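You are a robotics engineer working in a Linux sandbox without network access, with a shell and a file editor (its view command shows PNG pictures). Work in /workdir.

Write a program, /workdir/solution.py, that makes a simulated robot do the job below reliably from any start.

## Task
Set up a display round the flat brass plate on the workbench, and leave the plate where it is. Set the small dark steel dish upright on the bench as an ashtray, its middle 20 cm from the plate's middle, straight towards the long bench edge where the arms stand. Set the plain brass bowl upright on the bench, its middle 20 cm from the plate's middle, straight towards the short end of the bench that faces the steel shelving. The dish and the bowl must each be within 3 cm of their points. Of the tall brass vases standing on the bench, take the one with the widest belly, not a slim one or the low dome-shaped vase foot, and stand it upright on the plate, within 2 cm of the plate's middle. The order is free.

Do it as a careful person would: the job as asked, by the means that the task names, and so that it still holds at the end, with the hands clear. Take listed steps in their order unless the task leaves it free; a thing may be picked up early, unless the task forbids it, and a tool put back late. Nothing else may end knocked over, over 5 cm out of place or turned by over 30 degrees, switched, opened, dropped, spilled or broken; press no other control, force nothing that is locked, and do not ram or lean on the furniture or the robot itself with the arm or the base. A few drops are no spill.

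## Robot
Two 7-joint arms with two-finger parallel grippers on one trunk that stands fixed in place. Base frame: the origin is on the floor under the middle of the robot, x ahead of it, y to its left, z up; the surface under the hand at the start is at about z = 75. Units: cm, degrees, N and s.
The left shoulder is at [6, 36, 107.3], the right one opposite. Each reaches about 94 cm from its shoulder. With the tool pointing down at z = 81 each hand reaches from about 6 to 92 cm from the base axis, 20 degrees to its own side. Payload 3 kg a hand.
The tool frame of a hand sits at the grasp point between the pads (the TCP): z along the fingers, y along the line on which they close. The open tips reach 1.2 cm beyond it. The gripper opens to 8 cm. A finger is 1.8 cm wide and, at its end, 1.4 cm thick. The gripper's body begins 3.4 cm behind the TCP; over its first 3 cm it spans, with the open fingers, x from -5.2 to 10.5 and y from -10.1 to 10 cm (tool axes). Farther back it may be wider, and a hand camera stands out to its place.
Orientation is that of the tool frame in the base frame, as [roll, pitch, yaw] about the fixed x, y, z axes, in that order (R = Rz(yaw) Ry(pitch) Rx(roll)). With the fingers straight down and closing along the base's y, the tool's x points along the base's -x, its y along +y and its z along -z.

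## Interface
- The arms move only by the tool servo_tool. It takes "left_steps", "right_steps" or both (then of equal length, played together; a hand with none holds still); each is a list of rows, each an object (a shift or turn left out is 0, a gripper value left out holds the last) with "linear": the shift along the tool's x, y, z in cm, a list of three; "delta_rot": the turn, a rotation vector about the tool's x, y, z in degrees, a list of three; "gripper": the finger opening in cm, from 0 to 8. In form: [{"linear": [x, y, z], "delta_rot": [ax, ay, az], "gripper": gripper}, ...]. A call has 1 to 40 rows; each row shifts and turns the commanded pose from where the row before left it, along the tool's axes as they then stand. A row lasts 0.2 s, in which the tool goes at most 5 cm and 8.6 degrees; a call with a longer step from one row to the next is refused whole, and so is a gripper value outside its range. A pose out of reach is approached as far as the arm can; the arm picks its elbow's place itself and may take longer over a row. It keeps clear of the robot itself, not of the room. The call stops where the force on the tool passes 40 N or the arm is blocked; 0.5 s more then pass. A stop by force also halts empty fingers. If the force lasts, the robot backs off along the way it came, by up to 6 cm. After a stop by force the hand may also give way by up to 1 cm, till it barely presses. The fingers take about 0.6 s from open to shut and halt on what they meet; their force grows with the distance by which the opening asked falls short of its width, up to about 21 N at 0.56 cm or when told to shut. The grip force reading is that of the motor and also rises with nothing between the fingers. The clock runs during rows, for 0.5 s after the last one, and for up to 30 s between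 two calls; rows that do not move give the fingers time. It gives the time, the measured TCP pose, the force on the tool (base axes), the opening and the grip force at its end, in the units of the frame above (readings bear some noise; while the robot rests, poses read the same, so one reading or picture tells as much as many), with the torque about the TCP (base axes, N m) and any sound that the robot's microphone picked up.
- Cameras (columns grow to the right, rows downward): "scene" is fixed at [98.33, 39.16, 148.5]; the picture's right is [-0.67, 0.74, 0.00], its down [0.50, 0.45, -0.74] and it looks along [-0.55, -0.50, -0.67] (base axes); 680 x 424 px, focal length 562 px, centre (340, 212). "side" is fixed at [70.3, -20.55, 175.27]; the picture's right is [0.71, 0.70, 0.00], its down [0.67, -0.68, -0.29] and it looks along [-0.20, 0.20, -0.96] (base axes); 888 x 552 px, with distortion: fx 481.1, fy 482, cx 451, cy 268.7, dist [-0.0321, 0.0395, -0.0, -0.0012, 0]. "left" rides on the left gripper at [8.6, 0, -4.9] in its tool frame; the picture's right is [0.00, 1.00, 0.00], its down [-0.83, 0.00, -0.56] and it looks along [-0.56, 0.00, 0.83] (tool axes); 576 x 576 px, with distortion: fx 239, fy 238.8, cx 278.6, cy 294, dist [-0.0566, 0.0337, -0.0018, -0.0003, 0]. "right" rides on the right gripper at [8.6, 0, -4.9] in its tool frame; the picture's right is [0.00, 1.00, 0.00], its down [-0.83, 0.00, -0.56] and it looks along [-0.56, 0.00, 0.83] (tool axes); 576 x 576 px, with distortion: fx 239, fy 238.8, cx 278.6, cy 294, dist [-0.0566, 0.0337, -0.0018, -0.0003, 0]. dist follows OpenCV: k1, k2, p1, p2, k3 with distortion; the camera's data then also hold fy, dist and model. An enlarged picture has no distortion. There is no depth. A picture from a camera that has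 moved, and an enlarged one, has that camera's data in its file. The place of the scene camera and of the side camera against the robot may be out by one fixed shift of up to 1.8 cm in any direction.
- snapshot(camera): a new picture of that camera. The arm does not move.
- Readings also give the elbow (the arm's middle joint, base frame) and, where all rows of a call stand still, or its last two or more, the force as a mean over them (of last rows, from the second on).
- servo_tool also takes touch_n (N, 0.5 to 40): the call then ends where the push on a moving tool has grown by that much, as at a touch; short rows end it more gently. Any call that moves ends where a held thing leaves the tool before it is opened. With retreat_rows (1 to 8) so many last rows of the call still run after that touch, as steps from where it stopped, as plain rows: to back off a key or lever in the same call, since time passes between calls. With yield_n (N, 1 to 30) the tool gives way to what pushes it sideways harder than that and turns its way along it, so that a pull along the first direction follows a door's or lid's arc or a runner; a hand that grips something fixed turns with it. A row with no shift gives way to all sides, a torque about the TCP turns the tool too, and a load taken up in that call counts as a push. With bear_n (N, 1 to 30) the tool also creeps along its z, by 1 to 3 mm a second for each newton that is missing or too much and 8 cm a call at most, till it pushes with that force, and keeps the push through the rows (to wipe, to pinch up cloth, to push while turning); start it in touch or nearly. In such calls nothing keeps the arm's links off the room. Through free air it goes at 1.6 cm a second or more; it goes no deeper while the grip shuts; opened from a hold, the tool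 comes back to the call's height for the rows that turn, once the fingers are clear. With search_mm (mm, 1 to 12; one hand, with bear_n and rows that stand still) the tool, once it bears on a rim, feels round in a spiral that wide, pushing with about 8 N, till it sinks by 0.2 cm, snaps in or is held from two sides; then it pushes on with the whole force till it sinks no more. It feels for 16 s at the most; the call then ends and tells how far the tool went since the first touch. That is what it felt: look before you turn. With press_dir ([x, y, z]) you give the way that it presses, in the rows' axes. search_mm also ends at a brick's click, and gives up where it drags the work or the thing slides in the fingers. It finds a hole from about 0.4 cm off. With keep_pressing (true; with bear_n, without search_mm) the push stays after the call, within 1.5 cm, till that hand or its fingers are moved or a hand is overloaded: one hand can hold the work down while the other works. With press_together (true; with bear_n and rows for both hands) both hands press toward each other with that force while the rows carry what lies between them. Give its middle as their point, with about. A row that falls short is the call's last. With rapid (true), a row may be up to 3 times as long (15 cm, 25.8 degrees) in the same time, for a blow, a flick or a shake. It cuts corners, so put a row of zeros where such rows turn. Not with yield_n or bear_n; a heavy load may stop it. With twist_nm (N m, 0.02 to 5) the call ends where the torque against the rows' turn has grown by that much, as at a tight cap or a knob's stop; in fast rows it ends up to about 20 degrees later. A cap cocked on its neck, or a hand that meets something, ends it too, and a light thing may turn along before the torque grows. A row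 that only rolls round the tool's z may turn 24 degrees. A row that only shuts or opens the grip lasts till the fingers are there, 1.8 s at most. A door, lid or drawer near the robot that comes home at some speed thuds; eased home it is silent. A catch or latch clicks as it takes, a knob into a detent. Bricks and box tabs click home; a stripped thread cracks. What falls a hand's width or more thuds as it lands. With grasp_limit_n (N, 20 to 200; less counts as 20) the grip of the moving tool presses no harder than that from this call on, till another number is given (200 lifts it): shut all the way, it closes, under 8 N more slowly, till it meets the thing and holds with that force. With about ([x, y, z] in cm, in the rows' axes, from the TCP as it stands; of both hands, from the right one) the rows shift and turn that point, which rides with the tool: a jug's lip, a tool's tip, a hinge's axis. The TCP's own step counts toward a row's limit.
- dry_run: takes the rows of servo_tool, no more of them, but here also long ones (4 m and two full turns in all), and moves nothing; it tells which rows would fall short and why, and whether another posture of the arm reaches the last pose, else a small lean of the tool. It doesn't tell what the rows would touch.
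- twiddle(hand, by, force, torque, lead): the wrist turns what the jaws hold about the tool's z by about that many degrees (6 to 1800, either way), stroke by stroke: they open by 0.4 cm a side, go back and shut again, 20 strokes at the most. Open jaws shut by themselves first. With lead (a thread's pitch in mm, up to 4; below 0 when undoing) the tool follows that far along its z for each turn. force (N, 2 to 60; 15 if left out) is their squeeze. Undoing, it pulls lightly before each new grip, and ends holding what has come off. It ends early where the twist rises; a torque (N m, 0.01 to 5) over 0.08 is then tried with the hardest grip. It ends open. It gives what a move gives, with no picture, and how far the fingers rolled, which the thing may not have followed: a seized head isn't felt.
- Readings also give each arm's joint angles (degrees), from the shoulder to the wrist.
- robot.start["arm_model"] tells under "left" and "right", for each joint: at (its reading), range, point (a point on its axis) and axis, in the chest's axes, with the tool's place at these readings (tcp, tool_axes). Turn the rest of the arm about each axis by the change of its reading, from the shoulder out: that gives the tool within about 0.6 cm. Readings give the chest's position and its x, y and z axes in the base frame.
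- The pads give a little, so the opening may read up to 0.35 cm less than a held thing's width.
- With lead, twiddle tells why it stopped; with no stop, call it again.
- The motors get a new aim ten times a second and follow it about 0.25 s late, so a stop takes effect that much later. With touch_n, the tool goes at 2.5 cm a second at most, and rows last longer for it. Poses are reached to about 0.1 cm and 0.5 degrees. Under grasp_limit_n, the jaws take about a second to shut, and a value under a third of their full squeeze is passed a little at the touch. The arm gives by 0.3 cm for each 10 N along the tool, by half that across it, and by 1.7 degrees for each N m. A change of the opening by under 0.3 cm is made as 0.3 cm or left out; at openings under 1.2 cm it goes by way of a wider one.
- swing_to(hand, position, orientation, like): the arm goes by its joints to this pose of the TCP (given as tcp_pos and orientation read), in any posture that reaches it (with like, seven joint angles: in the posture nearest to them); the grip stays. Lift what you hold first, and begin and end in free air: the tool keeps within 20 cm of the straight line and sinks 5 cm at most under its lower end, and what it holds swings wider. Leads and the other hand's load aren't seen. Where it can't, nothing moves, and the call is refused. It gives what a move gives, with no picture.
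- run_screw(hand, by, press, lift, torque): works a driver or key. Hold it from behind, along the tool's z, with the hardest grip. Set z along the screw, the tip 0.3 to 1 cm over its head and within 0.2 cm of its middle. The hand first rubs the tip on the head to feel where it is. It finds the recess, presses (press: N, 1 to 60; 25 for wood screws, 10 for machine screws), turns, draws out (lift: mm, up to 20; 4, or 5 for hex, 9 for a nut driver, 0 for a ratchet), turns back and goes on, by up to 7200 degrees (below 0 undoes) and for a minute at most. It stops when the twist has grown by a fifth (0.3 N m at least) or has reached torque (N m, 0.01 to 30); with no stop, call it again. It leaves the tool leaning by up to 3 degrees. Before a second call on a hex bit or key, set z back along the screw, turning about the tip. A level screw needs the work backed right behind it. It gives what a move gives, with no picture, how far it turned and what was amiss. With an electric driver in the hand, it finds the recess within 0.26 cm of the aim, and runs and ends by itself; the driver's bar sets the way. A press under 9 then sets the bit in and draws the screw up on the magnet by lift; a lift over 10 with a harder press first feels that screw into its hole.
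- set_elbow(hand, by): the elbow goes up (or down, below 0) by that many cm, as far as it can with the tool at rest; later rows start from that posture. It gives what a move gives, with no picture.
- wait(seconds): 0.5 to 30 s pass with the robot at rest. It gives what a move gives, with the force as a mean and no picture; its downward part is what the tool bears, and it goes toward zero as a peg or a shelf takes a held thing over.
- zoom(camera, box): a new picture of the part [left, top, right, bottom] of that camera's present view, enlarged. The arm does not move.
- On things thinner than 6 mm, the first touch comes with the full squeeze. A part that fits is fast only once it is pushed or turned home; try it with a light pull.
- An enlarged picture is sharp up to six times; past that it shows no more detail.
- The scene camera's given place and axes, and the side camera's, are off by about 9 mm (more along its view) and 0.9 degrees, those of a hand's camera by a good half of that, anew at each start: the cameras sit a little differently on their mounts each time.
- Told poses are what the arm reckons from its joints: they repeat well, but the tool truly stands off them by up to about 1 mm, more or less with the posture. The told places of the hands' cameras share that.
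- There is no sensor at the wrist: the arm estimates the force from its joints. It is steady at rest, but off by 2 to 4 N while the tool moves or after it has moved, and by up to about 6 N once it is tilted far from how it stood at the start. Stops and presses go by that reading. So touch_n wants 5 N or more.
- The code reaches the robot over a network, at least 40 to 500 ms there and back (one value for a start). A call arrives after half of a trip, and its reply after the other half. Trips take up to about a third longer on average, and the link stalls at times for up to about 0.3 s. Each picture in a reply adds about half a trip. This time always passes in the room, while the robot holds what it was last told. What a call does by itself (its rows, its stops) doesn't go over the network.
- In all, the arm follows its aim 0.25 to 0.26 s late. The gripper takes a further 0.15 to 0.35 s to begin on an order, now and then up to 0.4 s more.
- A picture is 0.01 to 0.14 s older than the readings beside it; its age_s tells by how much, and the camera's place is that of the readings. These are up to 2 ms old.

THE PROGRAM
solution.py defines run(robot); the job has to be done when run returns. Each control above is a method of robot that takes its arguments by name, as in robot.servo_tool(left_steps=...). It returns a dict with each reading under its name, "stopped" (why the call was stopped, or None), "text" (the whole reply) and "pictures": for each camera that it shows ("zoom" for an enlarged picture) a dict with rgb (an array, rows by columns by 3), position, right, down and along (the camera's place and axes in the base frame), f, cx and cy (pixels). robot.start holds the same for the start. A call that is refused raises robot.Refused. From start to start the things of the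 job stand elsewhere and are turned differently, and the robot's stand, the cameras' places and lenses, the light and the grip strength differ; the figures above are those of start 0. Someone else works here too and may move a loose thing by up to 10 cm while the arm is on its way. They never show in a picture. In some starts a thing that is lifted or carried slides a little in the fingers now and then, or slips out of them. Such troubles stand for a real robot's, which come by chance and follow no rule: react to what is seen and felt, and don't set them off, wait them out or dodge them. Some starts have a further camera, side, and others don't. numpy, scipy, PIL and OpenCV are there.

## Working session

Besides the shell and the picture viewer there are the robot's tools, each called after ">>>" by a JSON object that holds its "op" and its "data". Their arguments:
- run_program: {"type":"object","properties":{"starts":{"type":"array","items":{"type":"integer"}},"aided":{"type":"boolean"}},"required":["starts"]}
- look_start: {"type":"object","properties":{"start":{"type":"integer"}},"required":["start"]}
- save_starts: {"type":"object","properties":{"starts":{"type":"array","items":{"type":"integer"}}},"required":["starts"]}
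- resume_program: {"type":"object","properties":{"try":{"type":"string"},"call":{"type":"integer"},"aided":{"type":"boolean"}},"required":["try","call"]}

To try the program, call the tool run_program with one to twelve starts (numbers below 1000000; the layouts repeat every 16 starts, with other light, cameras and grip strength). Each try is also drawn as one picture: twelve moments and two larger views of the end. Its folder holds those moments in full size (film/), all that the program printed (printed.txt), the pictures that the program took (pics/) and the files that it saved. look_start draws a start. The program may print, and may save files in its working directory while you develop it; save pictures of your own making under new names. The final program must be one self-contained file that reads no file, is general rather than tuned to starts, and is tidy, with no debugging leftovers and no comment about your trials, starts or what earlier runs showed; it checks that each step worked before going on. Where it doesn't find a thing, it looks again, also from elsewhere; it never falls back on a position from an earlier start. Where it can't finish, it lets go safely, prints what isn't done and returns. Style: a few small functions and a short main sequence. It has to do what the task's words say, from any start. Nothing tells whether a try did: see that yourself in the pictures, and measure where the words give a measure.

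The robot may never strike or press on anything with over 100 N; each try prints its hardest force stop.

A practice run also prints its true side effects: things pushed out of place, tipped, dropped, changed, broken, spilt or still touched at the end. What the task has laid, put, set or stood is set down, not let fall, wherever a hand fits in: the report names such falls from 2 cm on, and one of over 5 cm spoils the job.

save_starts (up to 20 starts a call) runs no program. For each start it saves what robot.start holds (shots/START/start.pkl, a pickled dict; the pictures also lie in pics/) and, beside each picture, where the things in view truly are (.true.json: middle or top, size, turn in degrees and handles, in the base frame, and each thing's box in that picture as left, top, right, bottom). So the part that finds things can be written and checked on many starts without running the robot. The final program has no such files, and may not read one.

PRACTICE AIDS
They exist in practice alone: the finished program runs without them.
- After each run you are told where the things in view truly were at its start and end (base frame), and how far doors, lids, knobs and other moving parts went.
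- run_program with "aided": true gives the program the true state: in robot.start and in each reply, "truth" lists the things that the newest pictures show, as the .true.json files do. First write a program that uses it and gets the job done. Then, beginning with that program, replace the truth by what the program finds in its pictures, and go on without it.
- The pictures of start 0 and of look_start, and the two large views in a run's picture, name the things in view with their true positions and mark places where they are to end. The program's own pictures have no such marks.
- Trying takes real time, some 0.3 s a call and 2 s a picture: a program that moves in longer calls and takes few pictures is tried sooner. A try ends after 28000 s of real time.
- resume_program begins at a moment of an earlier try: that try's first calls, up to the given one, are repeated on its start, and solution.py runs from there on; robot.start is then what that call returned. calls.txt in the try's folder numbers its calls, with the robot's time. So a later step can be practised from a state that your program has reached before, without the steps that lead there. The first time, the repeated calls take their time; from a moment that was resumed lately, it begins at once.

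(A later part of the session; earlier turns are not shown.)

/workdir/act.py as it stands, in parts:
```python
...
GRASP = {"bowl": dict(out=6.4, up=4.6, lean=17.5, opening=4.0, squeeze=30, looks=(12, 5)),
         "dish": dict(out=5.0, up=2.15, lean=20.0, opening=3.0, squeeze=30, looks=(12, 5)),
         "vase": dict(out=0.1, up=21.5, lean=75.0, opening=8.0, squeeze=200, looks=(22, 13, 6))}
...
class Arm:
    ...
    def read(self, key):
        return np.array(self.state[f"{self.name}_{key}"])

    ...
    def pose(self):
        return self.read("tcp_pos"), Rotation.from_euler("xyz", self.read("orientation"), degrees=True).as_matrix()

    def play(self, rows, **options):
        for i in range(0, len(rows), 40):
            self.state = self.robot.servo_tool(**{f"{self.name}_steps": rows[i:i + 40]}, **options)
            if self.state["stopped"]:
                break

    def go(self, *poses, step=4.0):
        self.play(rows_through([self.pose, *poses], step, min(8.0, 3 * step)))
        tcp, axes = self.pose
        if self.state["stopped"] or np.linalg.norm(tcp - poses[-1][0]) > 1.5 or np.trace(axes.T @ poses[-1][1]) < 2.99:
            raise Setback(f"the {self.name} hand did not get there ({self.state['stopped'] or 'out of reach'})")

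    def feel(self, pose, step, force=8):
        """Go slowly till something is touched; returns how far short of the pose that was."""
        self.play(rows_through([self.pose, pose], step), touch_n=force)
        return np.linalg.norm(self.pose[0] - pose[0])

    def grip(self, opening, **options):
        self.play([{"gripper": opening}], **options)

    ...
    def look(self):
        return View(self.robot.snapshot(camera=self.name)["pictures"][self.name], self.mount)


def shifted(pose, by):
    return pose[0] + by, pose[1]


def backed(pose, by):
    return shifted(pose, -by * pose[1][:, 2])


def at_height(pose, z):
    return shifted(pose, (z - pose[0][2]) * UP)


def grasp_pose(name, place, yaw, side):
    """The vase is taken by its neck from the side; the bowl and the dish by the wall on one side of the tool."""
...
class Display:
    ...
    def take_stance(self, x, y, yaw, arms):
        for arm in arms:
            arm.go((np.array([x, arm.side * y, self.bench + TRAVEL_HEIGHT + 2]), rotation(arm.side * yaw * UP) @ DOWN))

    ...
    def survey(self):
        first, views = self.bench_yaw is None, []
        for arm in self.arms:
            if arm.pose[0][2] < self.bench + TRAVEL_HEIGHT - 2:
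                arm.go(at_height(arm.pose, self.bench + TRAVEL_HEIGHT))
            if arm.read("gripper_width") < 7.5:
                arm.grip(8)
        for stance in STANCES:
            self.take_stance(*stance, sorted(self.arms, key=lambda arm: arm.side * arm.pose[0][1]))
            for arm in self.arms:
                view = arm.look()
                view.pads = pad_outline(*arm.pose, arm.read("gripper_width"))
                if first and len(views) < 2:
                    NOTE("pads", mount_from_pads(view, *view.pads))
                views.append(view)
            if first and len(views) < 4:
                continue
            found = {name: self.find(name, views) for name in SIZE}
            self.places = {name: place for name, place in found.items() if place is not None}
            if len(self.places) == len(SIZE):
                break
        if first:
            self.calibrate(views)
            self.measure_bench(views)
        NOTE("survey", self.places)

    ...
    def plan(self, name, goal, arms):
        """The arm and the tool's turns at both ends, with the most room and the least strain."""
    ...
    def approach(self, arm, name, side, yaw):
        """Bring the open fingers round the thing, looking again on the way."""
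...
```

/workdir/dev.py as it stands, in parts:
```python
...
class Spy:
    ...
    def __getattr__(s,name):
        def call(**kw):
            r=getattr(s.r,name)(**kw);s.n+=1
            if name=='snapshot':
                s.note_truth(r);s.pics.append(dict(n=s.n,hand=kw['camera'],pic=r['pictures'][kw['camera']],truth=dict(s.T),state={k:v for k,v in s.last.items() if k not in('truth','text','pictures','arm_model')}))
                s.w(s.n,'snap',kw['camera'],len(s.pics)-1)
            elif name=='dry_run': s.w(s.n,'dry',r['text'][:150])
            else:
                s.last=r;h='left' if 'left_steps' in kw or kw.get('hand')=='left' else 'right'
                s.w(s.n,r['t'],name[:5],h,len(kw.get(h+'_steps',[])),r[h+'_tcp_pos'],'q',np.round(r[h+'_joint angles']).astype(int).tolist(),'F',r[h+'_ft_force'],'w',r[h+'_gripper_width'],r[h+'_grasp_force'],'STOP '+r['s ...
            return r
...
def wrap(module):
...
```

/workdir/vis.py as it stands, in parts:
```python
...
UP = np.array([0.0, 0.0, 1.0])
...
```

```bash
cd /workdir && grep -v "snap" runs/007_start12/log.txt | cut -c1-200 | head -70
```

```text
1 1.2 servo left 2 [59.25, 26.84, 119.08] q [7, -4, 3, 106, 0, 78, 10] F [-1.5, 1.0, 0.0] w 8.0 0.1 
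2 2.5 servo right 4 [47.17, -21.76, 119.02] q [10, -23, 7, 125, 3, 78, 17] F [1.8, -1.4, -2.0] w 8.0 0.0 
3 3.3 servo right 1 [45.98, -21.92, 120.95] q [10, -25, 7, 124, 3, 81, 17] F [1.0, -1.7, -0.3] w 8.0 0.1 
4 4.8 servo left 4 [46.02, 22.0, 120.9] q [10, -25, 7, 124, 3, 81, 16] F [-3.0, 0.7, -0.7] w 8.0 0.0 
    pads (np.float64(0.9910039007186889), np.float64(1.0))
    pads (np.float64(0.8947666205406188), np.float64(0.90625))
7 7.4 servo right 7 [58.02, -28.01, 121.09] q [13, -6, -4, 106, 0, 81, -46] F [0.2, -0.4, -0.8] w 8.0 0.1 
8 9.4 servo left 7 [58.07, 28.05, 121.02] q [13, -6, -4, 105, 0, 81, -46] F [-0.7, 0.0, 0.1] w 8.0 0.0 
    find plate 4 [62.22 12.55 75.13 -0.   -0.  ] 0.96 1.0 ERR [ 0.12 -0.05]
    find bowl 4 [ 52.14 -18.9   75.11  -0.01  -0.  ] 0.95 1.0 ERR [0.14 0.1 ]
    find dish 4 [ 38.04 -19.55  75.    -0.01  -0.  ] 0.87 0.58 ERR [0.34 0.15]
    find vase 4 [ 80.21 -14.47  75.07   0.01  -0.01] 0.9 0.69 ERR [0.01 0.13]
    calib [ -0.19   0.74  -0.16   0.24   0.43   0.59  -0.39  -0.39  -0.51   0.54  -0.35   0.32  75.13  62.21  12.6   52.03 -18.94  37.76 -19.55  80.3  -14.66] [0.28 0.78 0.67 0.7  1.   1.   1.   1.   
    bench 0.0 6.32 1.93
    survey plate [ 0.11 -0.  ] bowl [0.03 0.06] dish [0.06 0.15] vase [ 0.1  -0.06]
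    plan bowl 0.0 left 1 0 0
11 dry every row is in reach
12 21.0 servo right 7 [39.96, -42.07, 121.16] q [-2, -39, -6, 134, -4, 85, -6] F [1.5, -1.6, -0.2] w 8.0 0.1 
13 24.4 servo left 10 [52.07, -8.83, 119.04] q [28, 8, 14, 95, 12, 66, 38] F [-2.5, -0.7, -1.2] w 8.0 0.0 
14 26.3 servo left 1 [52.09, -8.94, 119.05] q [28, 8, 14, 95, 12, 66, 38] F [-2.1, -1.3, -0.8] w 4.0 0.0 
15 28.3 servo left 7 [52.04, -8.98, 91.15] q [28, 24, 15, 115, 14, 30, 30] F [-2.7, -1.2, 1.5] w 4.0 0.1 
    find bowl 1 [ 52.01 -18.9   75.06   0.01   0.01] 0.97 1.0 ERR [0.01 0.1 ]
17 29.8 servo left 4 [51.98, -10.94, 84.41] q [31, 34, 14, 112, 13, 24, 31] F [-1.5, -1.3, -0.1] w 4.0 0.0 
    find bowl 1 [ 52.05 -18.94  75.09  -0.01  -0.03] 0.87 0.9 ERR [0.05 0.06]
19 32.6 servo left 5 [51.98, -12.53, 79.7] q [33, 41, 13, 108, 12, 21, 32] F [-2.0, -0.1, 1.3] w 4.0 0.0 
    short 0.07
20 33.8 servo left 1 [52.03, -12.53, 79.75] q [33, 41, 13, 108, 12, 21, 31] F [-3.8, -0.6, 3.3] w 0.64 30.2 
21 35.5 servo left 6 [52.06, -12.49, 83.25] q [33, 36, 13, 109, 12, 24, 32] F [-3.6, -1.2, -4.3] w 0.64 30.1 
      TRUE bowl [52.0, -19.0, 78.0] -> [52.0, -18.8, 81.4] tilt 0 [78.3, 84.5]
    via [ 52.03 -12.53  83.35] 14.7
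23 43.1 servo left 34 [62.22, 39.01, 83.41] q [-18, 26, 12, 122, 20, 36, -24] F [-4.2, -0.5, -0.2] w 0.68 29.4 
      TRUE bowl [52.0, -18.8, 81.4] -> [61.8, 32.8, 79.2] tilt 11 [74.6, 83.8]
      TRUE plate [62.1, 12.6, 76.0] -> [74.3, 26.6, 76.0] tilt 0 [75.0, 77.1]
25 44.7 servo left 11 [62.18, 39.08, 82.93] q [-19, 27, 13, 122, 21, 36, -25] F [-3.7, 0.6, -1.6] w 0.68 29.8 STOP stopped in row 4 (left hand): the force on the tool changed by as much as was asked; 
    short 3.7
      TRUE bowl [61.8, 32.8, 79.2] -> [62.0, 32.8, 78.8] tilt 10 [74.5, 83.2]
      TRUE plate [74.3, 26.6, 76.0] -> [74.8, 26.6, 76.0] tilt 0 [75.0, 77.1]
27 46.0 servo left 1 [62.3, 38.98, 82.79] q [-18, 27, 12, 122, 20, 36, -24] F [-3.0, 0.1, 0.2] w 3.96 0.1 
28 48.2 servo left 8 [62.28, 43.18, 96.14] q [-21, 13, 10, 119, 19, 54, -23] F [-2.5, -0.7, -0.6] w 3.96 0.2 
29 49.9 servo left 6 [62.22, 43.18, 119.17] q [-22, 3, 9, 98, 17, 84, -15] F [-2.6, -1.4, -0.5] w 3.96 0.0 
30 51.1 servo left 1 [62.2, 43.16, 119.17] q [-22, 3, 9, 98, 17, 84, -15] F [-3.2, -1.5, -1.4] w 7.97 0.2 
31 52.9 servo right 6 [45.95, -21.85, 121.12] q [5, -25, 12, 123, 5, 82, 15] F [0.6, -3.1, -0.1] w 8.0 0.0 
32 55.0 servo left 7 [46.0, 21.99, 121.06] q [-13, -28, 25, 123, 12, 82, 9] F [-2.2, -0.1, -0.1] w 7.97 0.0 
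      TRUE bowl [62.0, 32.8, 78.8] -> [62.0, 33.3, 78.3] tilt 5 [74.5, 82.0]
    find plate 2 [74.95 26.57 75.12  0.01 -0.01] 0.77 0.82 ERR [ 0.15 -0.03]
    find bowl 2 [61.77 33.43 75.13  0.01 -0.  ] 0.66 0.42 ERR [-0.23  0.13]
    find dish 2 [ 37.73 -19.63  75.13   0.    -0.  ] 0.87 0.69 ERR [0.03 0.07]
    find vase 2 [ 80.3  -14.73  75.16   0.    -0.01] 0.9 0.77 ERR [ 0.1  -0.13]
35 60.4 servo right 7 [57.97, -28.12, 121.09] q [7, -7, 1, 106, 0, 81, -47] F [-0.3, -0.1, -0.8] w 8.0 0.2 
36 62.4 servo left 7 [58.01, 27.97, 121.2] q [-10, -7, 17, 105, 2, 81, -48] F [-1.3, -1.2, 0.1] w 7.97 0.0 
    find plate 4 [74.93 26.51 75.14  0.02 -0.01] 0.79 0.87 ERR [ 0.13 -0.09]
    find bowl 4 [61.89 33.28 75.12  0.01 -0.01] 0.69 0.64 ERR [-0.11 -0.02]
    find dish 4 [ 37.74 -19.6   75.14  -0.    -0.  ] 0.87 0.69 ERR [0.04 0.1 ]
    find vase 4 [ 80.25 -14.68  75.18  -0.    -0.01] 0.9 0.77 ERR [ 0.05 -0.08]
    survey plate [ 0.13 -0.09] bowl [-0.11 -0.02] dish [0.04 0.1 ] vase [ 0.05 -0.08]
    plan bowl 1.18 left 1 0 20
39 dry every row is in reach
40 70.9 servo right 7 [39.93, -41.85, 120.97] q [-7, -39, -2, 134, -1, 84, -8] F [2.7, 0.4, -0.6] w 8.0 0.0 
41 73.0 servo left 8 [61.88, 43.32, 119.02] q [-20, 2, 6, 98, 17, 84, -16] F [-3.4, -0.4, 0.2] w 7.97 0.0 
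42 74.2 servo left 1 [61.91, 43.32, 118.97] q [-20, 2, 6, 98, 17, 84, -16] F [-2.7, 0.9, 1.2] w 3.96 0.1 
43 76.2 servo left 7 [62.01, 43.3, 91.23] q [-18, 17, 7, 121, 21, 48, -26] F [-2.6, 0.3, 0.4] w 3.96 0.0 
    find bowl 1 [61.85 33.6  75.11 -0.   -0.01] 0.6 0.42 ERR [-0.15  0.3 ]
45 77.2 servo left 1 [61.85, 43.27, 91.13] q [-17, 17, 6, 121, 21, 47, -26] F [0.0, 1.0, 0.1] w 3.96 0.1 
PRINT the bowl is no longer where it was
46 79.2 servo left 7 [61.72, 43.33, 119.12] q [-18, 2, 4, 99, 17, 84, -16] F [-1.8, 0.4, -0.2] w 3.96 0.2 
47 80.3 servo left 1 [61.72, 43.3, 119.11] q [-18, 2, 4, 99, 17, 84, -16] F [-3.3, 0.3, -0.7] w 7.97 0.1 
48 82.1 servo right 6 [45.94, -21.91, 121.09] q [0, -25, 15, 123, 6, 82, 14] F [0.5, -3.1, -0.7] w 8.0 0.1 
49 84.1 servo left 7 [45.92, 21.96, 121.08] q [-10, -27, 23, 123, 10, 82, 10] F [-1.0, 0.6, 0.1] w 7.97 0.1 
    find plate 2 [74.92 26.54 75.13  0.01 -0.01] 0.77 0.82 ERR [ 0.12 -0.06]
    find bowl 2 [61.76 33.32 75.13  0.01 -0.  ] 0.66 0.42 ERR [-0.24  0.02]
```

View /workdir/runs/007_start12/film.png

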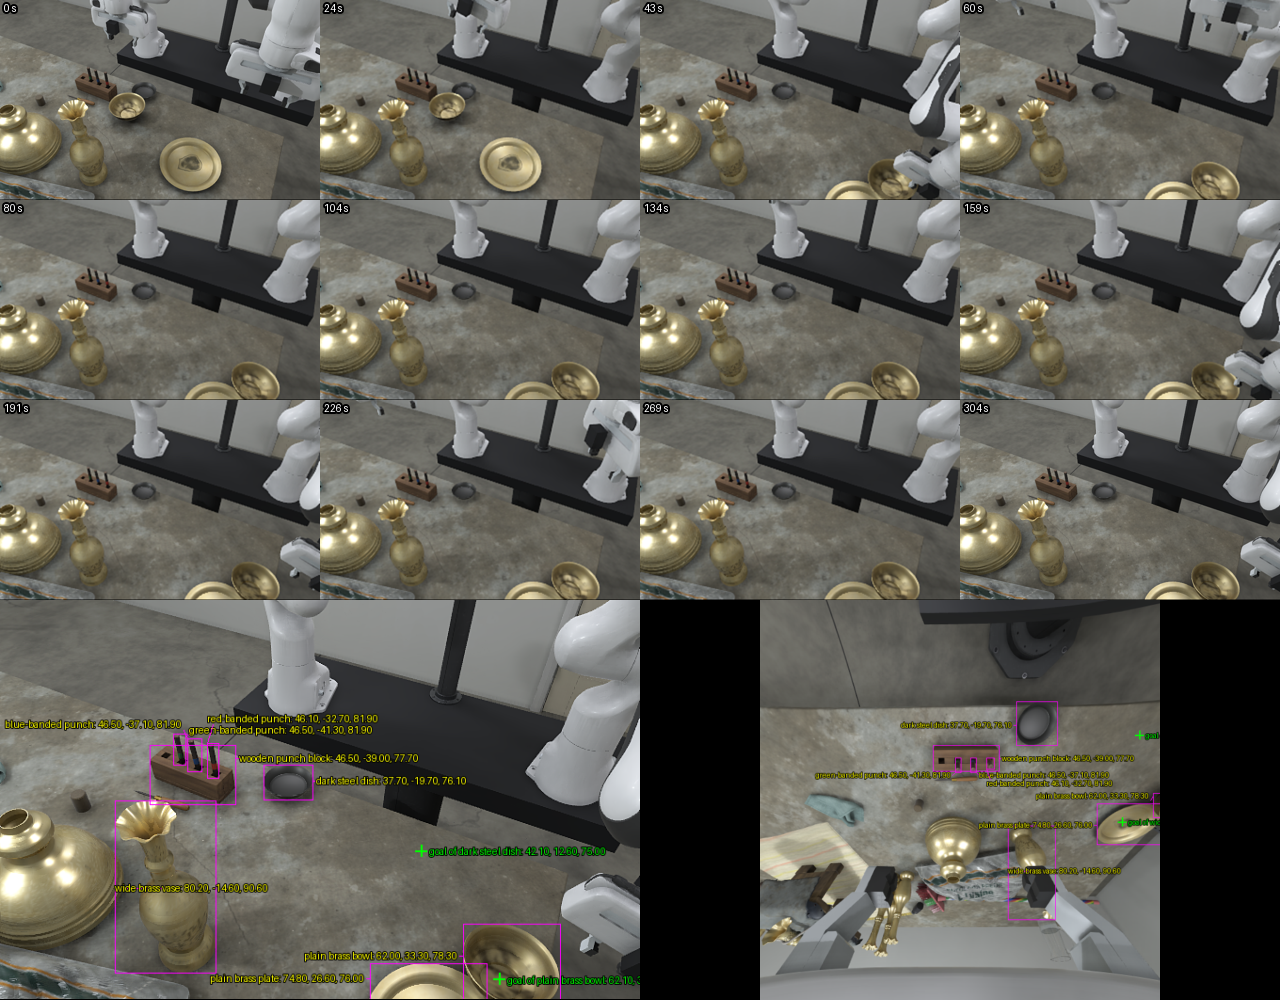

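```bash
cd /workdir && grep -v "snap" runs/007_start14/log.txt | cut -c1-180 | sed -n '14,48p'; echo ......; grep -n "TRUE\|PRINT\|SOUND" runs/007_start14/log.txt | cut -c1-150
```

```text
12 21.9 servo left 5 [59.91, 17.96, 121.08] q [23, 1, -4, 97, 0, 82, 3] F [1.0, 0.2, -0.8] w 8.0 0.1 
    find plate 6 [ 65.71 -10.2   74.9   -0.02  -0.02] 0.97 1.0 ERR [ 0.11 -0.2 ]
    find bowl 6 [ 51.88 -29.31  74.96  -0.01  -0.  ] 0.97 1.0 ERR [-0.12 -0.31]
    find dish 6 [38.19 -5.84 74.92  0.01 -0.  ] 0.87 0.72 ERR [ 0.09 -0.04]
    find vase 6 [ 79.05 -29.92  75.    -0.03  -0.  ] 0.89 0.81 ERR [ 0.35 -0.42]
    calib [ -0.08   0.31   0.05   0.12  -0.2   -0.23  -0.03  -0.1   -0.59  -0.37   0.12  -0.23  75.12  65.76  -9.99  52.12 -28.98  38.22  -5.76  78.94 -29.67] [0.8  1.   0.62 0.48 
    bench 0.5 8.62 2.3
    survey plate [0.16 0.01] bowl [0.12 0.02] dish [0.12 0.04] vase [ 0.24 -0.17]
    plan bowl 0.98 left 1 20 0
15 dry left hand would fall short: row 1, 2, 3 (row 1: the arm would meet the other arm; short by 12.9 cm and 13.0 degrees; another posture of the arm reache
    plan bowl 1.57 left 1 10 0
16 dry left hand would fall short: row 1, 2, 3 (row 1: the arm would meet the other arm; short by 11.2 cm and 9.0 degrees; another posture of the arm reaches
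    plan bowl 3.2 right 1 20 80
17 dry every row is in reach
18 37.5 servo left 8 [39.96, 42.0, 121.14] q [11, -40, -15, 134, -10, 86, 0] F [2.1, 0.8, -0.9] w 8.0 0.1 
19 38.8 servo right 3 [48.7, -19.62, 119.2] q [13, -18, 13, 121, -14, 79, 8] F [0.7, 0.5, 0.9] w 8.0 0.1 
20 40.1 servo right 1 [48.66, -19.65, 119.09] q [13, -18, 13, 121, -14, 79, 8] F [0.7, 0.6, 0.9] w 4.0 0.0 
21 42.1 servo right 7 [48.68, -19.42, 91.23] q [11, 2, 14, 143, -28, 41, 28] F [0.2, 0.5, 1.9] w 4.0 0.1 
    find bowl 1 [ 52.02 -29.05  75.1    0.    -0.01] 0.96 1.0 ERR [ 0.02 -0.05]
23 43.6 servo right 4 [49.32, -21.59, 84.54] q [10, 11, 11, 143, -39, 32, 35] F [0.8, 1.9, 0.6] w 4.0 0.0 
    find bowl 1 [ 52.01 -29.08  75.08   0.    -0.04] 0.89 0.92 ERR [ 0.01 -0.08]
25 46.4 servo right 6 [49.76, -23.05, 79.64] q [11, 19, 6, 141, -48, 27, 41] F [1.6, 1.6, 1.9] w 4.0 0.0 
    short 0.07
26 47.6 servo right 1 [49.79, -23.1, 79.69] q [11, 19, 6, 141, -48, 27, 42] F [1.9, -1.1, 3.4] w 0.37 27.2 
27 49.4 servo right 6 [49.78, -23.11, 83.2] q [9, 13, 9, 143, -41, 30, 35] F [1.3, 0.1, -4.4] w 0.37 27.2 
      TRUE bowl [52.0, -29.0, 78.0] -> [52.1, -28.7, 81.4] tilt 1 [78.3, 84.6]
    via [ 49.79 -23.1   83.29] 13.89
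29 54.9 servo right 24 [59.28, 11.17, 83.3] q [25, 45, 22, 94, -47, 41, -6] F [-1.3, 0.0, -3.1] w 0.34 26.9 
      TRUE bowl [52.1, -28.7, 81.4] -> [65.3, 10.5, 81.5] tilt 1 [78.4, 84.7]
31 58.1 servo right 11 [59.31, 11.15, 79.78] q [26, 49, 20, 92, -49, 39, -4] F [-1.2, 0.5, -1.0] w 0.34 27.4 STOP stopped in row 11 (right hand): the force on the tool changed by a
    short 0.56
      TRUE bowl [65.3, 10.5, 81.5] -> [65.4, 10.4, 78.1] tilt 1 [74.9, 81.2]
33 59.4 servo right 1 [59.3, 11.15, 79.78] q [26, 49, 20, 92, -49, 38, -4] F [-1.0, 1.0, 0.3] w 4.06 0.2 
34 61.4 servo right 7 [55.16, 11.82, 93.12] q [23, 32, 26, 101, -40, 47, -7] F [-0.3, 0.9, -0.4] w 4.06 0.0 
35 63.4 servo right 7 [55.27, 11.83, 119.09] q [22, 20, 32, 80, -27, 75, -23] F [-0.3, -0.7, -1.1] w 4.06 0.0 
......
47:      TRUE bowl [52.0, -29.0, 78.0] -> [52.1, -28.7, 81.4] tilt 1 [78.3, 84.6]
51:      TRUE bowl [52.1, -28.7, 81.4] -> [65.3, 10.5, 81.5] tilt 1 [78.4, 84.7]
55:      TRUE bowl [65.3, 10.5, 81.5] -> [65.4, 10.4, 78.1] tilt 1 [74.9, 81.2]
85:      TRUE dish [38.1, -5.8, 76.1] -> [38.0, -5.5, 78.5] tilt 14 [75.9, 81.1]
89:      TRUE dish [38.0, -5.5, 78.5] -> [45.7, -10.0, 78.7] tilt 14 [76.1, 81.3]
93:      TRUE dish [45.7, -10.0, 78.7] -> [45.8, -10.1, 76.2] tilt 1 [74.9, 77.5]
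129:      TRUE vase [78.7, -29.5, 90.7] -> [67.1, -12.4, 91.2] tilt 19 [74.2, 108.2]
130:      TRUE plate [65.6, -10.0, 76.0] -> [61.1, -4.2, 76.0] tilt 0 [75.0, 77.1]
140:      TRUE vase [67.1, -12.5, 91.2] -> [68.6, -17.5, 90.6] tilt 0 [75.0, 106.3]
163:      TRUE bowl [65.4, 10.5, 78.0] -> [64.7, 10.7, 81.5] tilt 2 [78.2, 84.7]
167:      TRUE bowl [64.7, 10.7, 81.5] -> [60.3, 16.1, 81.7] tilt 2 [78.5, 84.9]
171:      TRUE bowl [60.3, 16.1, 81.7] -> [60.3, 16.1, 78.1] tilt 1 [74.8, 81.3]
195:PRINT the dish is no longer where it was
216:PRINT the dish is no longer where it was
243:      TRUE dish [45.8, -10.1, 76.1] -> [45.7, -9.8, 78.6] tilt 13 [76.0, 81.2]
247:      TRUE dish [45.7, -9.8, 78.6] -> [41.0, -4.2, 78.8] tilt 14 [76.2, 81.4]
251:      TRUE dish [41.0, -4.2, 78.8] -> [41.2, -4.4, 76.5] tilt 6 [74.7, 78.3]
259:      TRUE dish [41.2, -4.4, 76.5] -> [41.2, -4.3, 76.1] tilt 0 [75.0, 77.3]
285:      TRUE vase [68.6, -17.5, 90.6] -> [68.4, -17.6, 92.2] tilt 0 [76.6, 107.9]
289:      TRUE bowl [60.4, 16.0, 78.0] -> [60.1, 17.5, 78.0] tilt 0 [75.0, 81.0]
290:      TRUE vase [68.4, -17.6, 92.2] -> [60.2, -6.6, 91.3] tilt 15 [74.9, 107.7]
291:      TRUE plate [60.9, -4.3, 76.0] -> [54.3, 3.6, 76.0] tilt 0 [75.0, 77.1]
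301:      TRUE vase [60.2, -6.6, 91.3] -> [58.8, -10.4, 90.6] tilt 0 [75.0, 106.3]
324:      TRUE bowl [60.1, 17.5, 78.0] -> [60.4, 17.8, 81.4] tilt 1 [78.3, 84.5]
328:      TRUE bowl [60.4, 17.8, 81.4] -> [54.5, 23.8, 81.5] tilt 1 [78.4, 84.7]
332:      TRUE bowl [54.5, 23.8, 81.5] -> [54.6, 23.9, 78.0] tilt 0 [75.0, 81.1]
358:PRINT the dish is no longer where it was
359:PRINT Not done: ['dish', 'vase']
```

```bash
cd /workdir && grep -n "TRUE\|PRINT\|SOUND\|STOP" runs/007_start13/log.txt | cut -c1-250; echo; grep -B6 -A3 -m1 PRINT runs/007_start11/log.txt | cut -c1-200; for s in 8 9 10 15; do echo == $s; grep "TRUE\|PRINT\|SOUND" runs/007_start$s/log.txt | cut -c1-150; done
```

```text
35:      TRUE bowl [52.0, -24.0, 78.0] -> [51.1, -23.8, 81.5] tilt 1 [78.4, 84.6]
38:23 41.8 servo left 33 [48.33, -9.82, 83.32] q [34, 30, 14, 121, 13, 15, 42] F [-0.9, 0.6, -0.4] w 0.0 32.6 STOP stopped in row 6 (left hand): the held thing left the tool; the commanded pose is now the measured one
41:PRINT the left hand did not get there (stopped in row 6 (left hand): the held thing left the tool; the commanded pose is now the measured one)
46:      TRUE bowl [51.1, -23.8, 81.5] -> [49.6, -19.6, 78.0] tilt 0 [75.0, 81.0]
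69:      TRUE bowl [49.6, -19.6, 78.0] -> [49.4, -19.2, 81.6] tilt 1 [78.4, 84.8]
73:      TRUE bowl [49.4, -19.2, 81.6] -> [63.3, 25.1, 81.5] tilt 2 [78.3, 84.8]
75:46 84.4 servo left 10 [64.48, 31.52, 79.75] q [-8, 34, 9, 116, 21, 36, -27] F [-1.7, -0.4, -2.8] w 0.59 36.8 STOP stopped in row 10 (left hand): the force on the tool changed by as much as was asked; the commanded pose now lies on the row's line, 
77:      TRUE bowl [63.3, 25.1, 81.5] -> [63.3, 25.3, 78.1] tilt 1 [74.8, 81.3]
109:      TRUE dish [40.1, 0.4, 76.1] -> [40.2, 0.8, 78.5] tilt 13 [76.0, 81.1]
113:      TRUE dish [40.2, 0.8, 78.5] -> [43.7, 5.2, 78.7] tilt 13 [76.2, 81.3]
115:71 122.7 servo left 11 [44.41, 9.89, 77.51] q [6, 26, 28, 142, 48, 11, -27] F [0.5, 0.1, 2.0] w 0.33 25.4 STOP stopped in row 11 (left hand): the force on the tool changed by as much as was asked; the commanded pose now lies on the row's line, as
117:      TRUE dish [43.7, 5.2, 78.7] -> [43.7, 4.8, 76.1] tilt 0 [75.0, 77.3]
150:      TRUE vase [67.0, -16.0, 90.6] -> [66.9, -16.1, 94.3] tilt 0 [78.6, 109.9]
154:      TRUE vase [66.9, -16.1, 94.3] -> [63.4, 5.3, 94.5] tilt 3 [78.6, 110.4]
158:      TRUE vase [63.4, 5.3, 94.5] -> [63.5, 5.3, 91.3] tilt 3 [75.4, 107.2]
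165:      TRUE vase [63.5, 5.3, 91.3] -> [63.4, 4.4, 91.0] tilt 0 [75.4, 106.7]
173:PRINT Not done: []

    short 1.32
      TRUE dish [36.6, 4.2, 78.9] -> [36.6, 4.1, 76.5] tilt 6 [74.6, 78.3]
60 snap right 15
61 104.0 servo right 1 [35.78, 9.02, 78.25] q [28, 40, 34, 113, -43, 59, 79] F [0.0, 1.1, 1.4] w 3.02 0.1 
62 106.4 servo right 8 [35.02, 13.53, 91.0] q [28, 31, 40, 107, -32, 70, 73] F [0.9, 2.3, 1.6] w 3.02 0.0 
63 108.6 servo right 8 [34.98, 13.67, 113.77] q [26, 18, 45, 89, -22, 96, 63] F [-0.5, 1.6, 1.3] w 3.02 0.0 
PRINT the right hand did not get there (out of reach)
64 109.6 servo right 2 [34.97, 13.67, 113.73] q [26, 18, 45, 89, -22, 96, 63] F [-0.8, 1.4, 1.2] w 3.02 0.0 
PRINT the right hand did not get there (out of reach)
65 110.6 servo right 2 [34.97, 13.67, 113.74] q [26, 18, 45, 89, -22, 96, 63] F [-0.9, 1.8, 1.3] w 3.02 0.1 
== 8
      TRUE bowl [56.0, -30.7, 78.0] -> [57.0, -30.5, 81.3] tilt 2 [77.9, 84.6]
      TRUE bowl [57.0, -30.5, 81.3] -> [59.0, 22.6, 81.2] tilt 3 [77.8, 84.7]
      TRUE bowl [59.0, 22.6, 81.2] -> [59.0, 22.7, 78.0] tilt 0 [75.0, 81.1]
      TRUE dish [37.7, -27.8, 76.1] -> [37.7, -27.5, 78.4] tilt 14 [75.8, 81.1]
      TRUE dish [37.7, -27.5, 78.4] -> [39.7, 1.8, 78.8] tilt 14 [76.2, 81.4]
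      TRUE dish [39.7, 1.8, 78.8] -> [39.9, 1.4, 76.2] tilt 1 [75.0, 77.4]
      TRUE vase [73.8, -24.5, 90.6] -> [73.9, -24.4, 94.3] tilt 0 [78.6, 109.9]
      TRUE vase [73.9, -24.4, 94.3] -> [59.8, 2.1, 94.2] tilt 1 [78.5, 110.0]
      TRUE vase [59.8, 2.1, 94.2] -> [59.8, 2.1, 91.1] tilt 1 [75.4, 106.8]
PRINT Not done: []
== 9
      TRUE bowl [57.3, -20.2, 78.0] -> [56.8, -19.8, 81.4] tilt 2 [78.1, 84.6]
      TRUE bowl [56.8, -19.8, 81.4] -> [62.8, 26.1, 81.3] tilt 1 [78.1, 84.5]
      TRUE bowl [62.8, 26.1, 81.3] -> [62.8, 26.2, 78.0] tilt 0 [75.0, 81.1]
      TRUE dish [43.2, -11.1, 76.1] -> [43.0, -10.8, 78.5] tilt 14 [76.1, 80.9]
      TRUE dish [43.0, -10.8, 78.5] -> [43.3, 6.2, 78.6] tilt 14 [76.2, 81.0]
      TRUE dish [43.3, 6.2, 78.6] -> [43.4, 6.0, 76.2] tilt 1 [75.0, 77.4]
      TRUE vase [72.1, -17.0, 90.6] -> [72.2, -17.0, 94.2] tilt 0 [78.5, 109.9]
      TRUE vase [72.2, -17.0, 94.2] -> [63.5, 6.3, 94.3] tilt 0 [78.6, 109.9]
      TRUE vase [63.5, 6.3, 94.3] -> [63.5, 6.3, 91.1] tilt 0 [75.4, 106.7]
PRINT Not done: []
== 10
      TRUE bowl [57.0, -19.0, 78.0] -> [56.2, -18.9, 81.5] tilt 0 [78.5, 84.5]
      TRUE bowl [56.2, -18.9, 81.5] -> [69.8, 24.1, 81.4] tilt 1 [78.3, 84.6]
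      TRUE bowl [69.8, 24.1, 81.4] -> [69.7, 24.2, 78.0] tilt 1 [74.9, 81.2]
      TRUE dish [48.5, 13.7, 76.1] -> [48.4, 14.0, 78.5] tilt 14 [75.7, 81.4]
      TRUE dish [48.4, 14.0, 78.5] -> [50.5, 4.1, 78.8] tilt 14 [75.9, 81.6]
      TRUE dish [50.5, 4.1, 78.8] -> [50.7, 3.8, 76.3] tilt 3 [74.8, 77.8]
      TRUE dish [50.7, 3.8, 76.3] -> [50.7, 3.9, 76.1] tilt 0 [75.0, 77.3]
      TRUE vase [76.5, -16.3, 90.6] -> [76.5, -16.3, 94.2] tilt 0 [78.5, 109.9]
      TRUE vase [76.5, -16.3, 94.2] -> [70.5, 3.7, 94.2] tilt 0 [78.5, 109.9]
      TRUE vase [70.5, 3.7, 94.2] -> [70.4, 3.8, 91.1] tilt 0 [75.4, 106.7]
PRINT Not done: []
== 15
      TRUE bowl [39.1, -17.9, 78.0] -> [39.7, -17.5, 81.6] tilt 2 [78.2, 85.1]
      TRUE bowl [39.7, -17.5, 81.6] -> [61.0, 22.7, 81.8] tilt 2 [78.5, 85.2]
      TRUE bowl [61.0, 22.7, 81.8] -> [60.9, 22.7, 78.1] tilt 2 [74.7, 81.5]
      TRUE dish [40.9, 12.5, 76.1] -> [40.8, 13.0, 78.5] tilt 14 [75.8, 81.1]
      TRUE dish [40.8, 13.0, 78.5] -> [40.4, 2.7, 78.6] tilt 14 [75.9, 81.3]
      TRUE dish [40.4, 2.7, 78.6] -> [40.4, 2.3, 76.1] tilt 0 [75.0, 77.3]
      TRUE vase [70.1, -16.9, 90.6] -> [70.0, -16.9, 94.2] tilt 0 [78.6, 109.9]
      TRUE vase [70.0, -16.9, 94.2] -> [60.4, 2.6, 94.3] tilt 1 [78.6, 110.0]
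      TRUE vase [60.4, 2.6, 94.3] -> [60.2, 2.6, 91.1] tilt 0 [75.4, 106.7]
PRINT Not done: []
```

```bash
cd /workdir && sed -n '108,145p;270,302p' runs/007_start14/log.txt | cut -c1-260; echo; sed -n '28,48p' runs/007_start13/log.txt | cut -c1-250
```

```text
    plan vase 1.9 right 1 50 70
65 dry every row is in reach
66 109.8 servo left 6 [39.9, 41.98, 121.3] q [21, -43, -22, 133, -15, 88, 6] F [0.3, -0.1, -0.8] w 8.0 0.1 
67 112.9 servo right 12 [65.25, -46.1, 119.09] q [35, -2, -59, 120, 82, 68, -115] F [-6.9, -0.1, -1.0] w 8.0 0.1 
68 113.7 servo right 1 [65.21, -46.09, 119.08] q [34, -3, -59, 120, 82, 68, -115] F [-6.5, -0.5, -0.6] w 8.0 0.0 
69 115.3 servo right 5 [65.23, -46.01, 102.31] q [24, 21, -54, 125, 100, 83, -135] F [-6.5, 0.8, -1.5] w 8.0 0.0 
70 snap right 20
    find vase 1 [ 79.42 -28.85  75.15   0.    -0.01] 0.94 0.88 ERR [0.72 0.65]
71 117.2 servo right 5 [71.33, -38.42, 99.96] q [28, 28, -48, 118, 110, 78, -133] F [-6.4, -0.9, -0.4] w 8.0 0.0 
72 snap right 21
    find vase 1 [ 78.85 -29.56  75.16   0.01   0.01] 0.92 0.79 ERR [ 0.15 -0.06]
73 118.5 servo right 3 [75.02, -34.1, 98.23] q [29, 33, -44, 113, 115, 74, -132] F [-6.4, -0.6, -0.6] w 8.0 0.1 
74 snap right 22
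    find vase 1 [ 78.74 -29.67  75.16   0.01   0.01] 0.87 0.73 ERR [ 0.04 -0.17]
75 121.6 servo right 6 [78.67, -29.76, 96.65] q [30, 39, -41, 106, 120, 71, -129] F [-6.3, -0.8, -1.7] w 8.0 0.0 
    short 0.02
76 123.5 servo right 1 [78.65, -29.75, 96.65] q [30, 39, -41, 106, 120, 71, -130] F [-6.9, 0.5, -1.8] w 3.75 27.4 
77 125.8 servo right 6 [78.67, -29.82, 100.18] q [31, 35, -42, 106, 118, 69, -127] F [-5.9, 0.5, -11.0] w 3.1 27.2 
78 snap right 23
    via [ 74.75 -23.75 100.25] 8.21
79 129.7 servo right 16 [65.87, -10.07, 100.57] q [46, 21, -36, 121, 111, 66, -136] F [-1.5, -4.0, -1.3] w 3.44 27.5 
      TRUE vase [78.7, -29.5, 90.7] -> [67.1, -12.4, 91.2] tilt 19 [74.2, 108.2]
      TRUE plate [65.6, -10.0, 76.0] -> [61.1, -4.2, 76.0] tilt 0 [75.0, 77.1]
80 snap right 24
81 130.9 servo right 11 [65.9, -10.04, 100.62] q [46, 21, -36, 121, 111, 66, -138] F [-2.6, -2.5, -4.9] w 3.32 26.9 STOP stopped in row 3 (right hand): the force on the tool changed by as much as was asked; the commanded pose now lies on the row's line, as far
    short 4.1
82 snap right 25
83 133.5 servo right 1 [65.88, -10.04, 100.61] q [46, 20, -36, 121, 111, 66, -139] F [-5.8, -1.3, -0.4] w 7.94 0.1 
84 135.5 servo right 7 [61.16, -22.71, 104.05] q [39, 7, -42, 132, 95, 71, -137] F [-5.3, 0.3, -0.4] w 7.94 0.1 
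85 136.8 servo right 4 [61.2, -22.65, 119.14] q [42, -11, -42, 128, 80, 61, -117] F [-5.8, -0.8, -2.0] w 7.94 0.1 
86 140.0 servo right 13 [45.93, -22.11, 121.13] q [4, -26, 12, 124, 5, 81, 15] F [0.5, 0.3, 0.5] w 7.94 0.1 
87 142.6 servo left 6 [46.11, 22.15, 121.06] q [30, -25, -9, 123, -4, 82, 23] F [2.2, 0.9, -0.4] w 8.0 0.0 
      TRUE vase [67.1, -12.5, 91.2] -> [68.6, -17.5, 90.6] tilt 0 [75.0, 106.3]
88 snap left 26
89 snap right 27
    find plate 2 [61.16 -4.09 75.12 -0.   -0.01] 0.82 0.85 ERR [0.16 0.01]
    find bowl 2 [65.59 10.6  75.12  0.   -0.01] 0.74 0.81 ERR [0.19 0.1 ]
    find dish 2 [ 45.89 -10.03  75.12  -0.     0.  ] 0.82 0.6 ERR [0.09 0.07]
166 258.4 servo right 12 [58.1, -36.07, 119.07] q [54, -35, -61, 135, 58, 46, -108] F [-6.9, 0.2, -1.2] w 7.94 0.0 
167 260.0 servo right 1 [58.07, -35.96, 119.04] q [54, -35, -61, 136, 58, 46, -107] F [-6.6, -0.2, -1.4] w 7.94 0.1 
168 261.5 servo right 5 [58.16, -36.05, 102.32] q [77, -34, -90, 140, 68, 42, -134] F [-5.8, -0.1, -0.7] w 7.94 0.0 
169 snap right 48
    find vase 1 [ 69.31 -16.51  75.15   0.    -0.  ] 0.92 0.78 ERR [0.71 0.99]
170 263.5 servo right 6 [62.94, -27.59, 99.96] q [100, -41, -98, 133, 77, 29, -140] F [-6.2, 0.1, -1.6] w 7.94 0.1 
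171 snap right 49
    find vase 1 [ 68.77 -17.45  75.15   0.     0.  ] 0.9 0.76 ERR [0.17 0.05]
172 265.0 servo right 4 [65.81, -22.59, 98.17] q [113, -46, -103, 127, 81, 23, -145] F [-6.2, -0.9, -2.1] w 7.94 0.1 
173 snap right 50
    find vase 1 [ 68.61 -17.74  75.15   0.01   0.02] 0.87 0.77 ERR [ 0.01 -0.24]
174 268.2 servo right 6 [68.55, -17.77, 96.68] q [124, -52, -106, 120, 84, 17, -149] F [-7.6, -0.2, -1.8] w 7.94 0.1 
    short 0.07
175 269.8 servo right 1 [68.52, -17.75, 96.67] q [124, -52, -106, 120, 84, 17, -149] F [-8.2, 0.8, -2.3] w 3.75 27.1 
176 271.6 servo right 6 [68.48, -17.81, 100.27] q [122, -48, -103, 121, 83, 18, -143] F [-5.5, 0.4, -11.4] w 3.94 27.2 
      TRUE vase [68.6, -17.5, 90.6] -> [68.4, -17.6, 92.2] tilt 0 [76.6, 107.9]
177 snap right 51
    via [ 67.08 -14.75 100.27] 8.09
178 274.6 servo right 11 [61.16, -4.34, 100.36] q [132, -50, -99, 123, 92, 13, -153] F [-6.3, -2.1, -11.2] w 2.94 26.9 
      TRUE bowl [60.4, 16.0, 78.0] -> [60.1, 17.5, 78.0] tilt 0 [75.0, 81.0]
      TRUE vase [68.4, -17.6, 92.2] -> [60.2, -6.6, 91.3] tilt 15 [74.9, 107.7]
      TRUE plate [60.9, -4.3, 76.0] -> [54.3, 3.6, 76.0] tilt 0 [75.0, 77.1]
179 snap right 52
180 275.8 servo right 10 [61.11, -4.33, 100.35] q [132, -50, -99, 123, 92, 13, -153] F [-6.5, -1.3, -8.1] w 2.94 27.6 STOP stopped in row 3 (right hand): the force on the tool changed by as much as was asked; the commanded pose now lies on the row's line, as f
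    short 3.83
181 snap right 53
182 277.5 servo right 1 [61.12, -4.31, 100.37] q [132, -50, -99, 123, 92, 13, -153] F [-6.6, -1.1, -3.3] w 8.0 0.0 
183 279.5 servo right 7 [56.48, -17.05, 103.98] q [98, -42, -84, 141, 77, 25, -136] F [-5.8, -0.5, -2.7] w 8.0 0.1 
184 280.9 servo right 4 [56.49, -17.03, 119.19] q [77, -37, -58, 137, 64, 30, -108] F [-6.5, -0.1, -3.2] w 8.0 0.0 
185 284.1 servo right 13 [46.01, -22.11, 121.03] q [12, -25, 6, 123, 2, 81, 17] F [1.7, 0.8, 0.6] w 8.0 0.1 
186 286.6 servo left 6 [46.09, 21.92, 121.11] q [-7, -26, 21, 123, 9, 82, 11] F [-0.6, 1.1, -1.6] w 8.0 0.0 
      TRUE vase [60.2, -6.6, 91.3] -> [58.8, -10.4, 90.6] tilt 0 [75.0, 106.3]
187 snap left 54

17 32.2 servo left 4 [50.43, -16.09, 84.46] q [40, 36, 10, 107, 10, 22, 49] F [-0.1, 0.3, -0.9] w 4.0 0.0 
18 snap left 5
    find bowl 1 [ 51.84 -23.86  75.08   0.01  -0.01] 0.84 0.72 ERR [-0.16  0.14]
19 35.1 servo left 6 [50.83, -17.57, 79.64] q [41, 44, 9, 102, 9, 20, 49] F [-0.5, 0.1, 0.3] w 4.0 0.0 
    short 0.11
20 38.0 servo left 1 [50.85, -17.55, 79.7] q [41, 44, 9, 102, 9, 20, 48] F [0.2, 0.3, 2.3] w 0.33 25.1 
21 39.8 servo left 6 [50.77, -17.53, 83.11] q [41, 40, 9, 104, 9, 22, 49] F [-0.8, 1.3, -3.8] w 0.37 26.0 
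      TRUE bowl [52.0, -24.0, 78.0] -> [51.1, -23.8, 81.5] tilt 1 [78.4, 84.6]
22 snap left 6
    via [47.85 -8.55 83.3 ] 4.53
23 41.8 servo left 33 [48.33, -9.82, 83.32] q [34, 30, 14, 121, 13, 15, 42] F [-0.9, 0.6, -0.4] w 0.0 32.6 STOP stopped in row 6 (left hand): the held thing left the tool; the commanded pose is now the measured one
24 43.0 servo left 1 [48.32, -9.83, 83.32] q [34, 30, 14, 121, 13, 15, 42] F [-1.1, 0.6, -1.4] w 4.0 0.2 
25 45.2 servo left 8 [47.6, -5.56, 96.69] q [29, 10, 15, 128, 16, 30, 40] F [-0.3, 0.4, -0.5] w 4.0 0.0 
PRINT the left hand did not get there (stopped in row 6 (left hand): the held thing left the tool; the commanded pose is now the measured one)
26 47.1 servo left 6 [47.66, -5.57, 119.22] q [27, -4, 15, 110, 14, 61, 46] F [0.6, 0.4, -1.4] w 4.0 0.0 
27 48.3 servo left 1 [47.61, -5.59, 119.11] q [27, -4, 15, 110, 14, 61, 46] F [-0.5, 0.6, -0.7] w 7.99 0.0 
28 51.1 servo left 7 [46.04, 21.95, 121.17] q [17, -25, 2, 123, 1, 81, 19] F [-0.6, 0.8, -0.3] w 7.99 0.1 
29 53.7 servo right 6 [45.96, -22.09, 121.17] q [4, -26, 12, 123, 5, 81, 14] F [-0.1, 0.5, -0.1] w 7.99 0.1 
      TRUE bowl [51.1, -23.8, 81.5] -> [49.6, -19.6, 78.0] tilt 0 [75.0, 81.0]
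30 snap left 7
31 snap right 8
```

View /workdir/runs/007_start14/film.png

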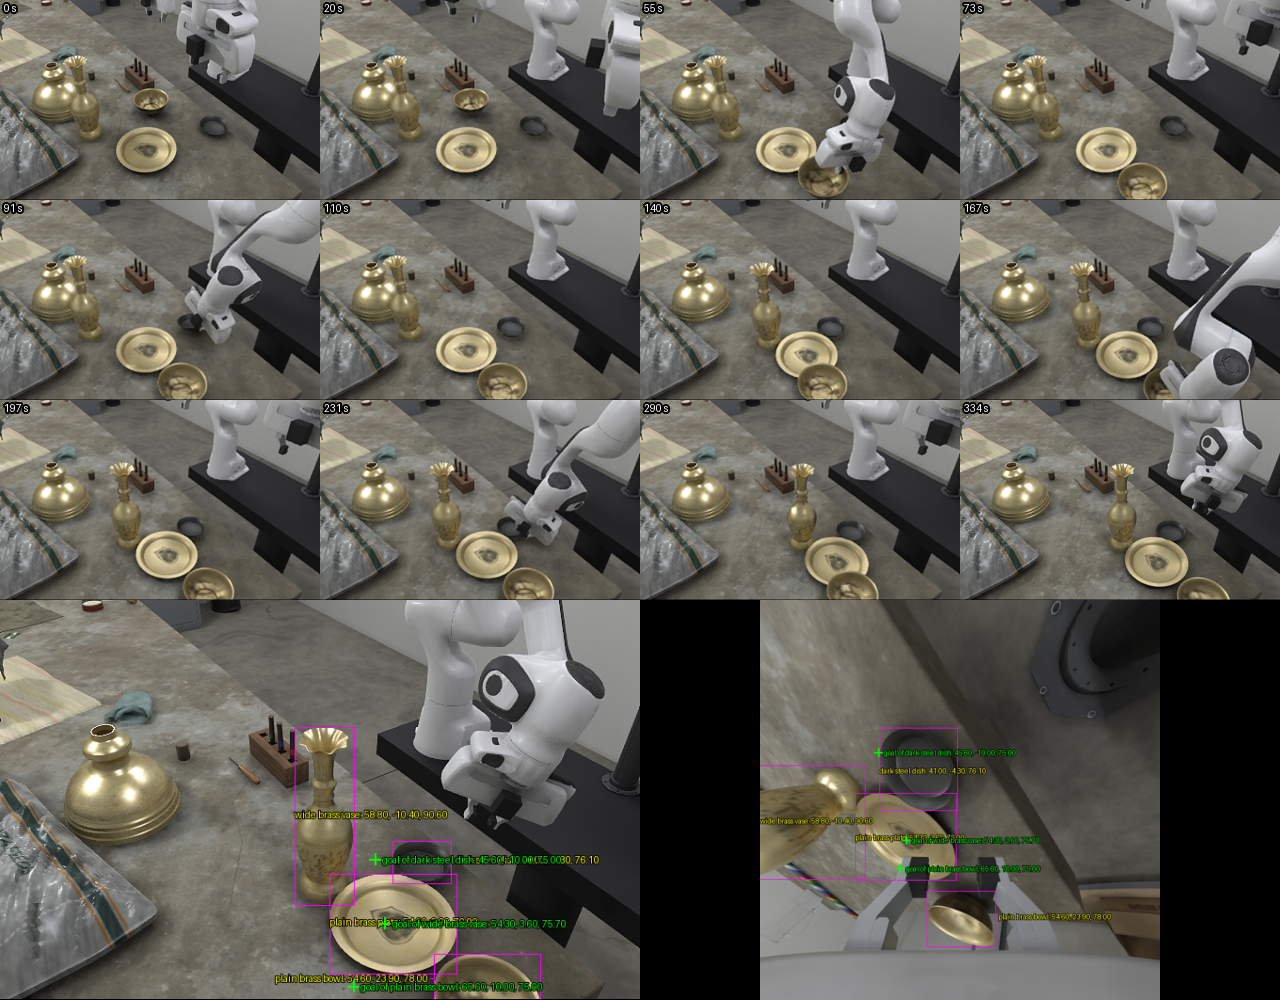

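```bash
cd /workdir && cat > exp1.py <<'EOF'
import act
from act import *
H=float(open('/workdir/exp_h.txt').read())
def run(robot):
    act.GRASP['vase']['up']=H
    d=Display(robot); d.survey()
    name='vase'
    goal=d.goal(name); grasp=GRASP[name]
    arm,side,yaw,gy=d.plan(name,goal,d.arms[1:])
    d.take_stance(40,42,0,d.arms[:1])
    d.approach(arm,name,side,yaw)
    arm.grip(0)
    p0=arm.pose
    def rep(tag):
        arm.look(); T=robot.T['vase']
        NOTE('R',tag,'t',arm.state['t'],'w',arm.read('gripper_width'),'F',arm.read('ft_force'),'M',arm.read('torque'),'rel',np.array(T['centre'])-arm.pose[0],'tilt',T['tilt'],'z',T['centre'][2]-90.65)
    rep('grip')
    try:
        for k in range(1,8):
            arm.go(shifted(p0,k*1.0*UP),step=0.7); rep('lift%d'%k)
        p1=arm.pose; put=at_height(grasp_pose(name,goal,yaw,side),p1[0][2])
        for k in range(1,9):
            arm.go(shifted(p1,(put[0]-p1[0])*k/8),step=1.0); rep('carry%d'%k)
        for k in range(3):
            arm.play([{}]*5); rep('rest')
        arm.feel(shifted(arm.pose,-9*UP),0.4); rep('down')
    except Setback as e:
        print(e); rep('stop'); arm.play([{}]*5); rep('stop')
    arm.grip(8); arm.go(backed(arm.pose,14),step=2); rep('end')
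EOF
echo 20.3 > exp_h.txt
cat > solution.py <<'EOF'
import sys; sys.path.insert(0,'/workdir')
import dev, exp1
run = dev.wrap(exp1)
EOF
```

```text
(no output)
```

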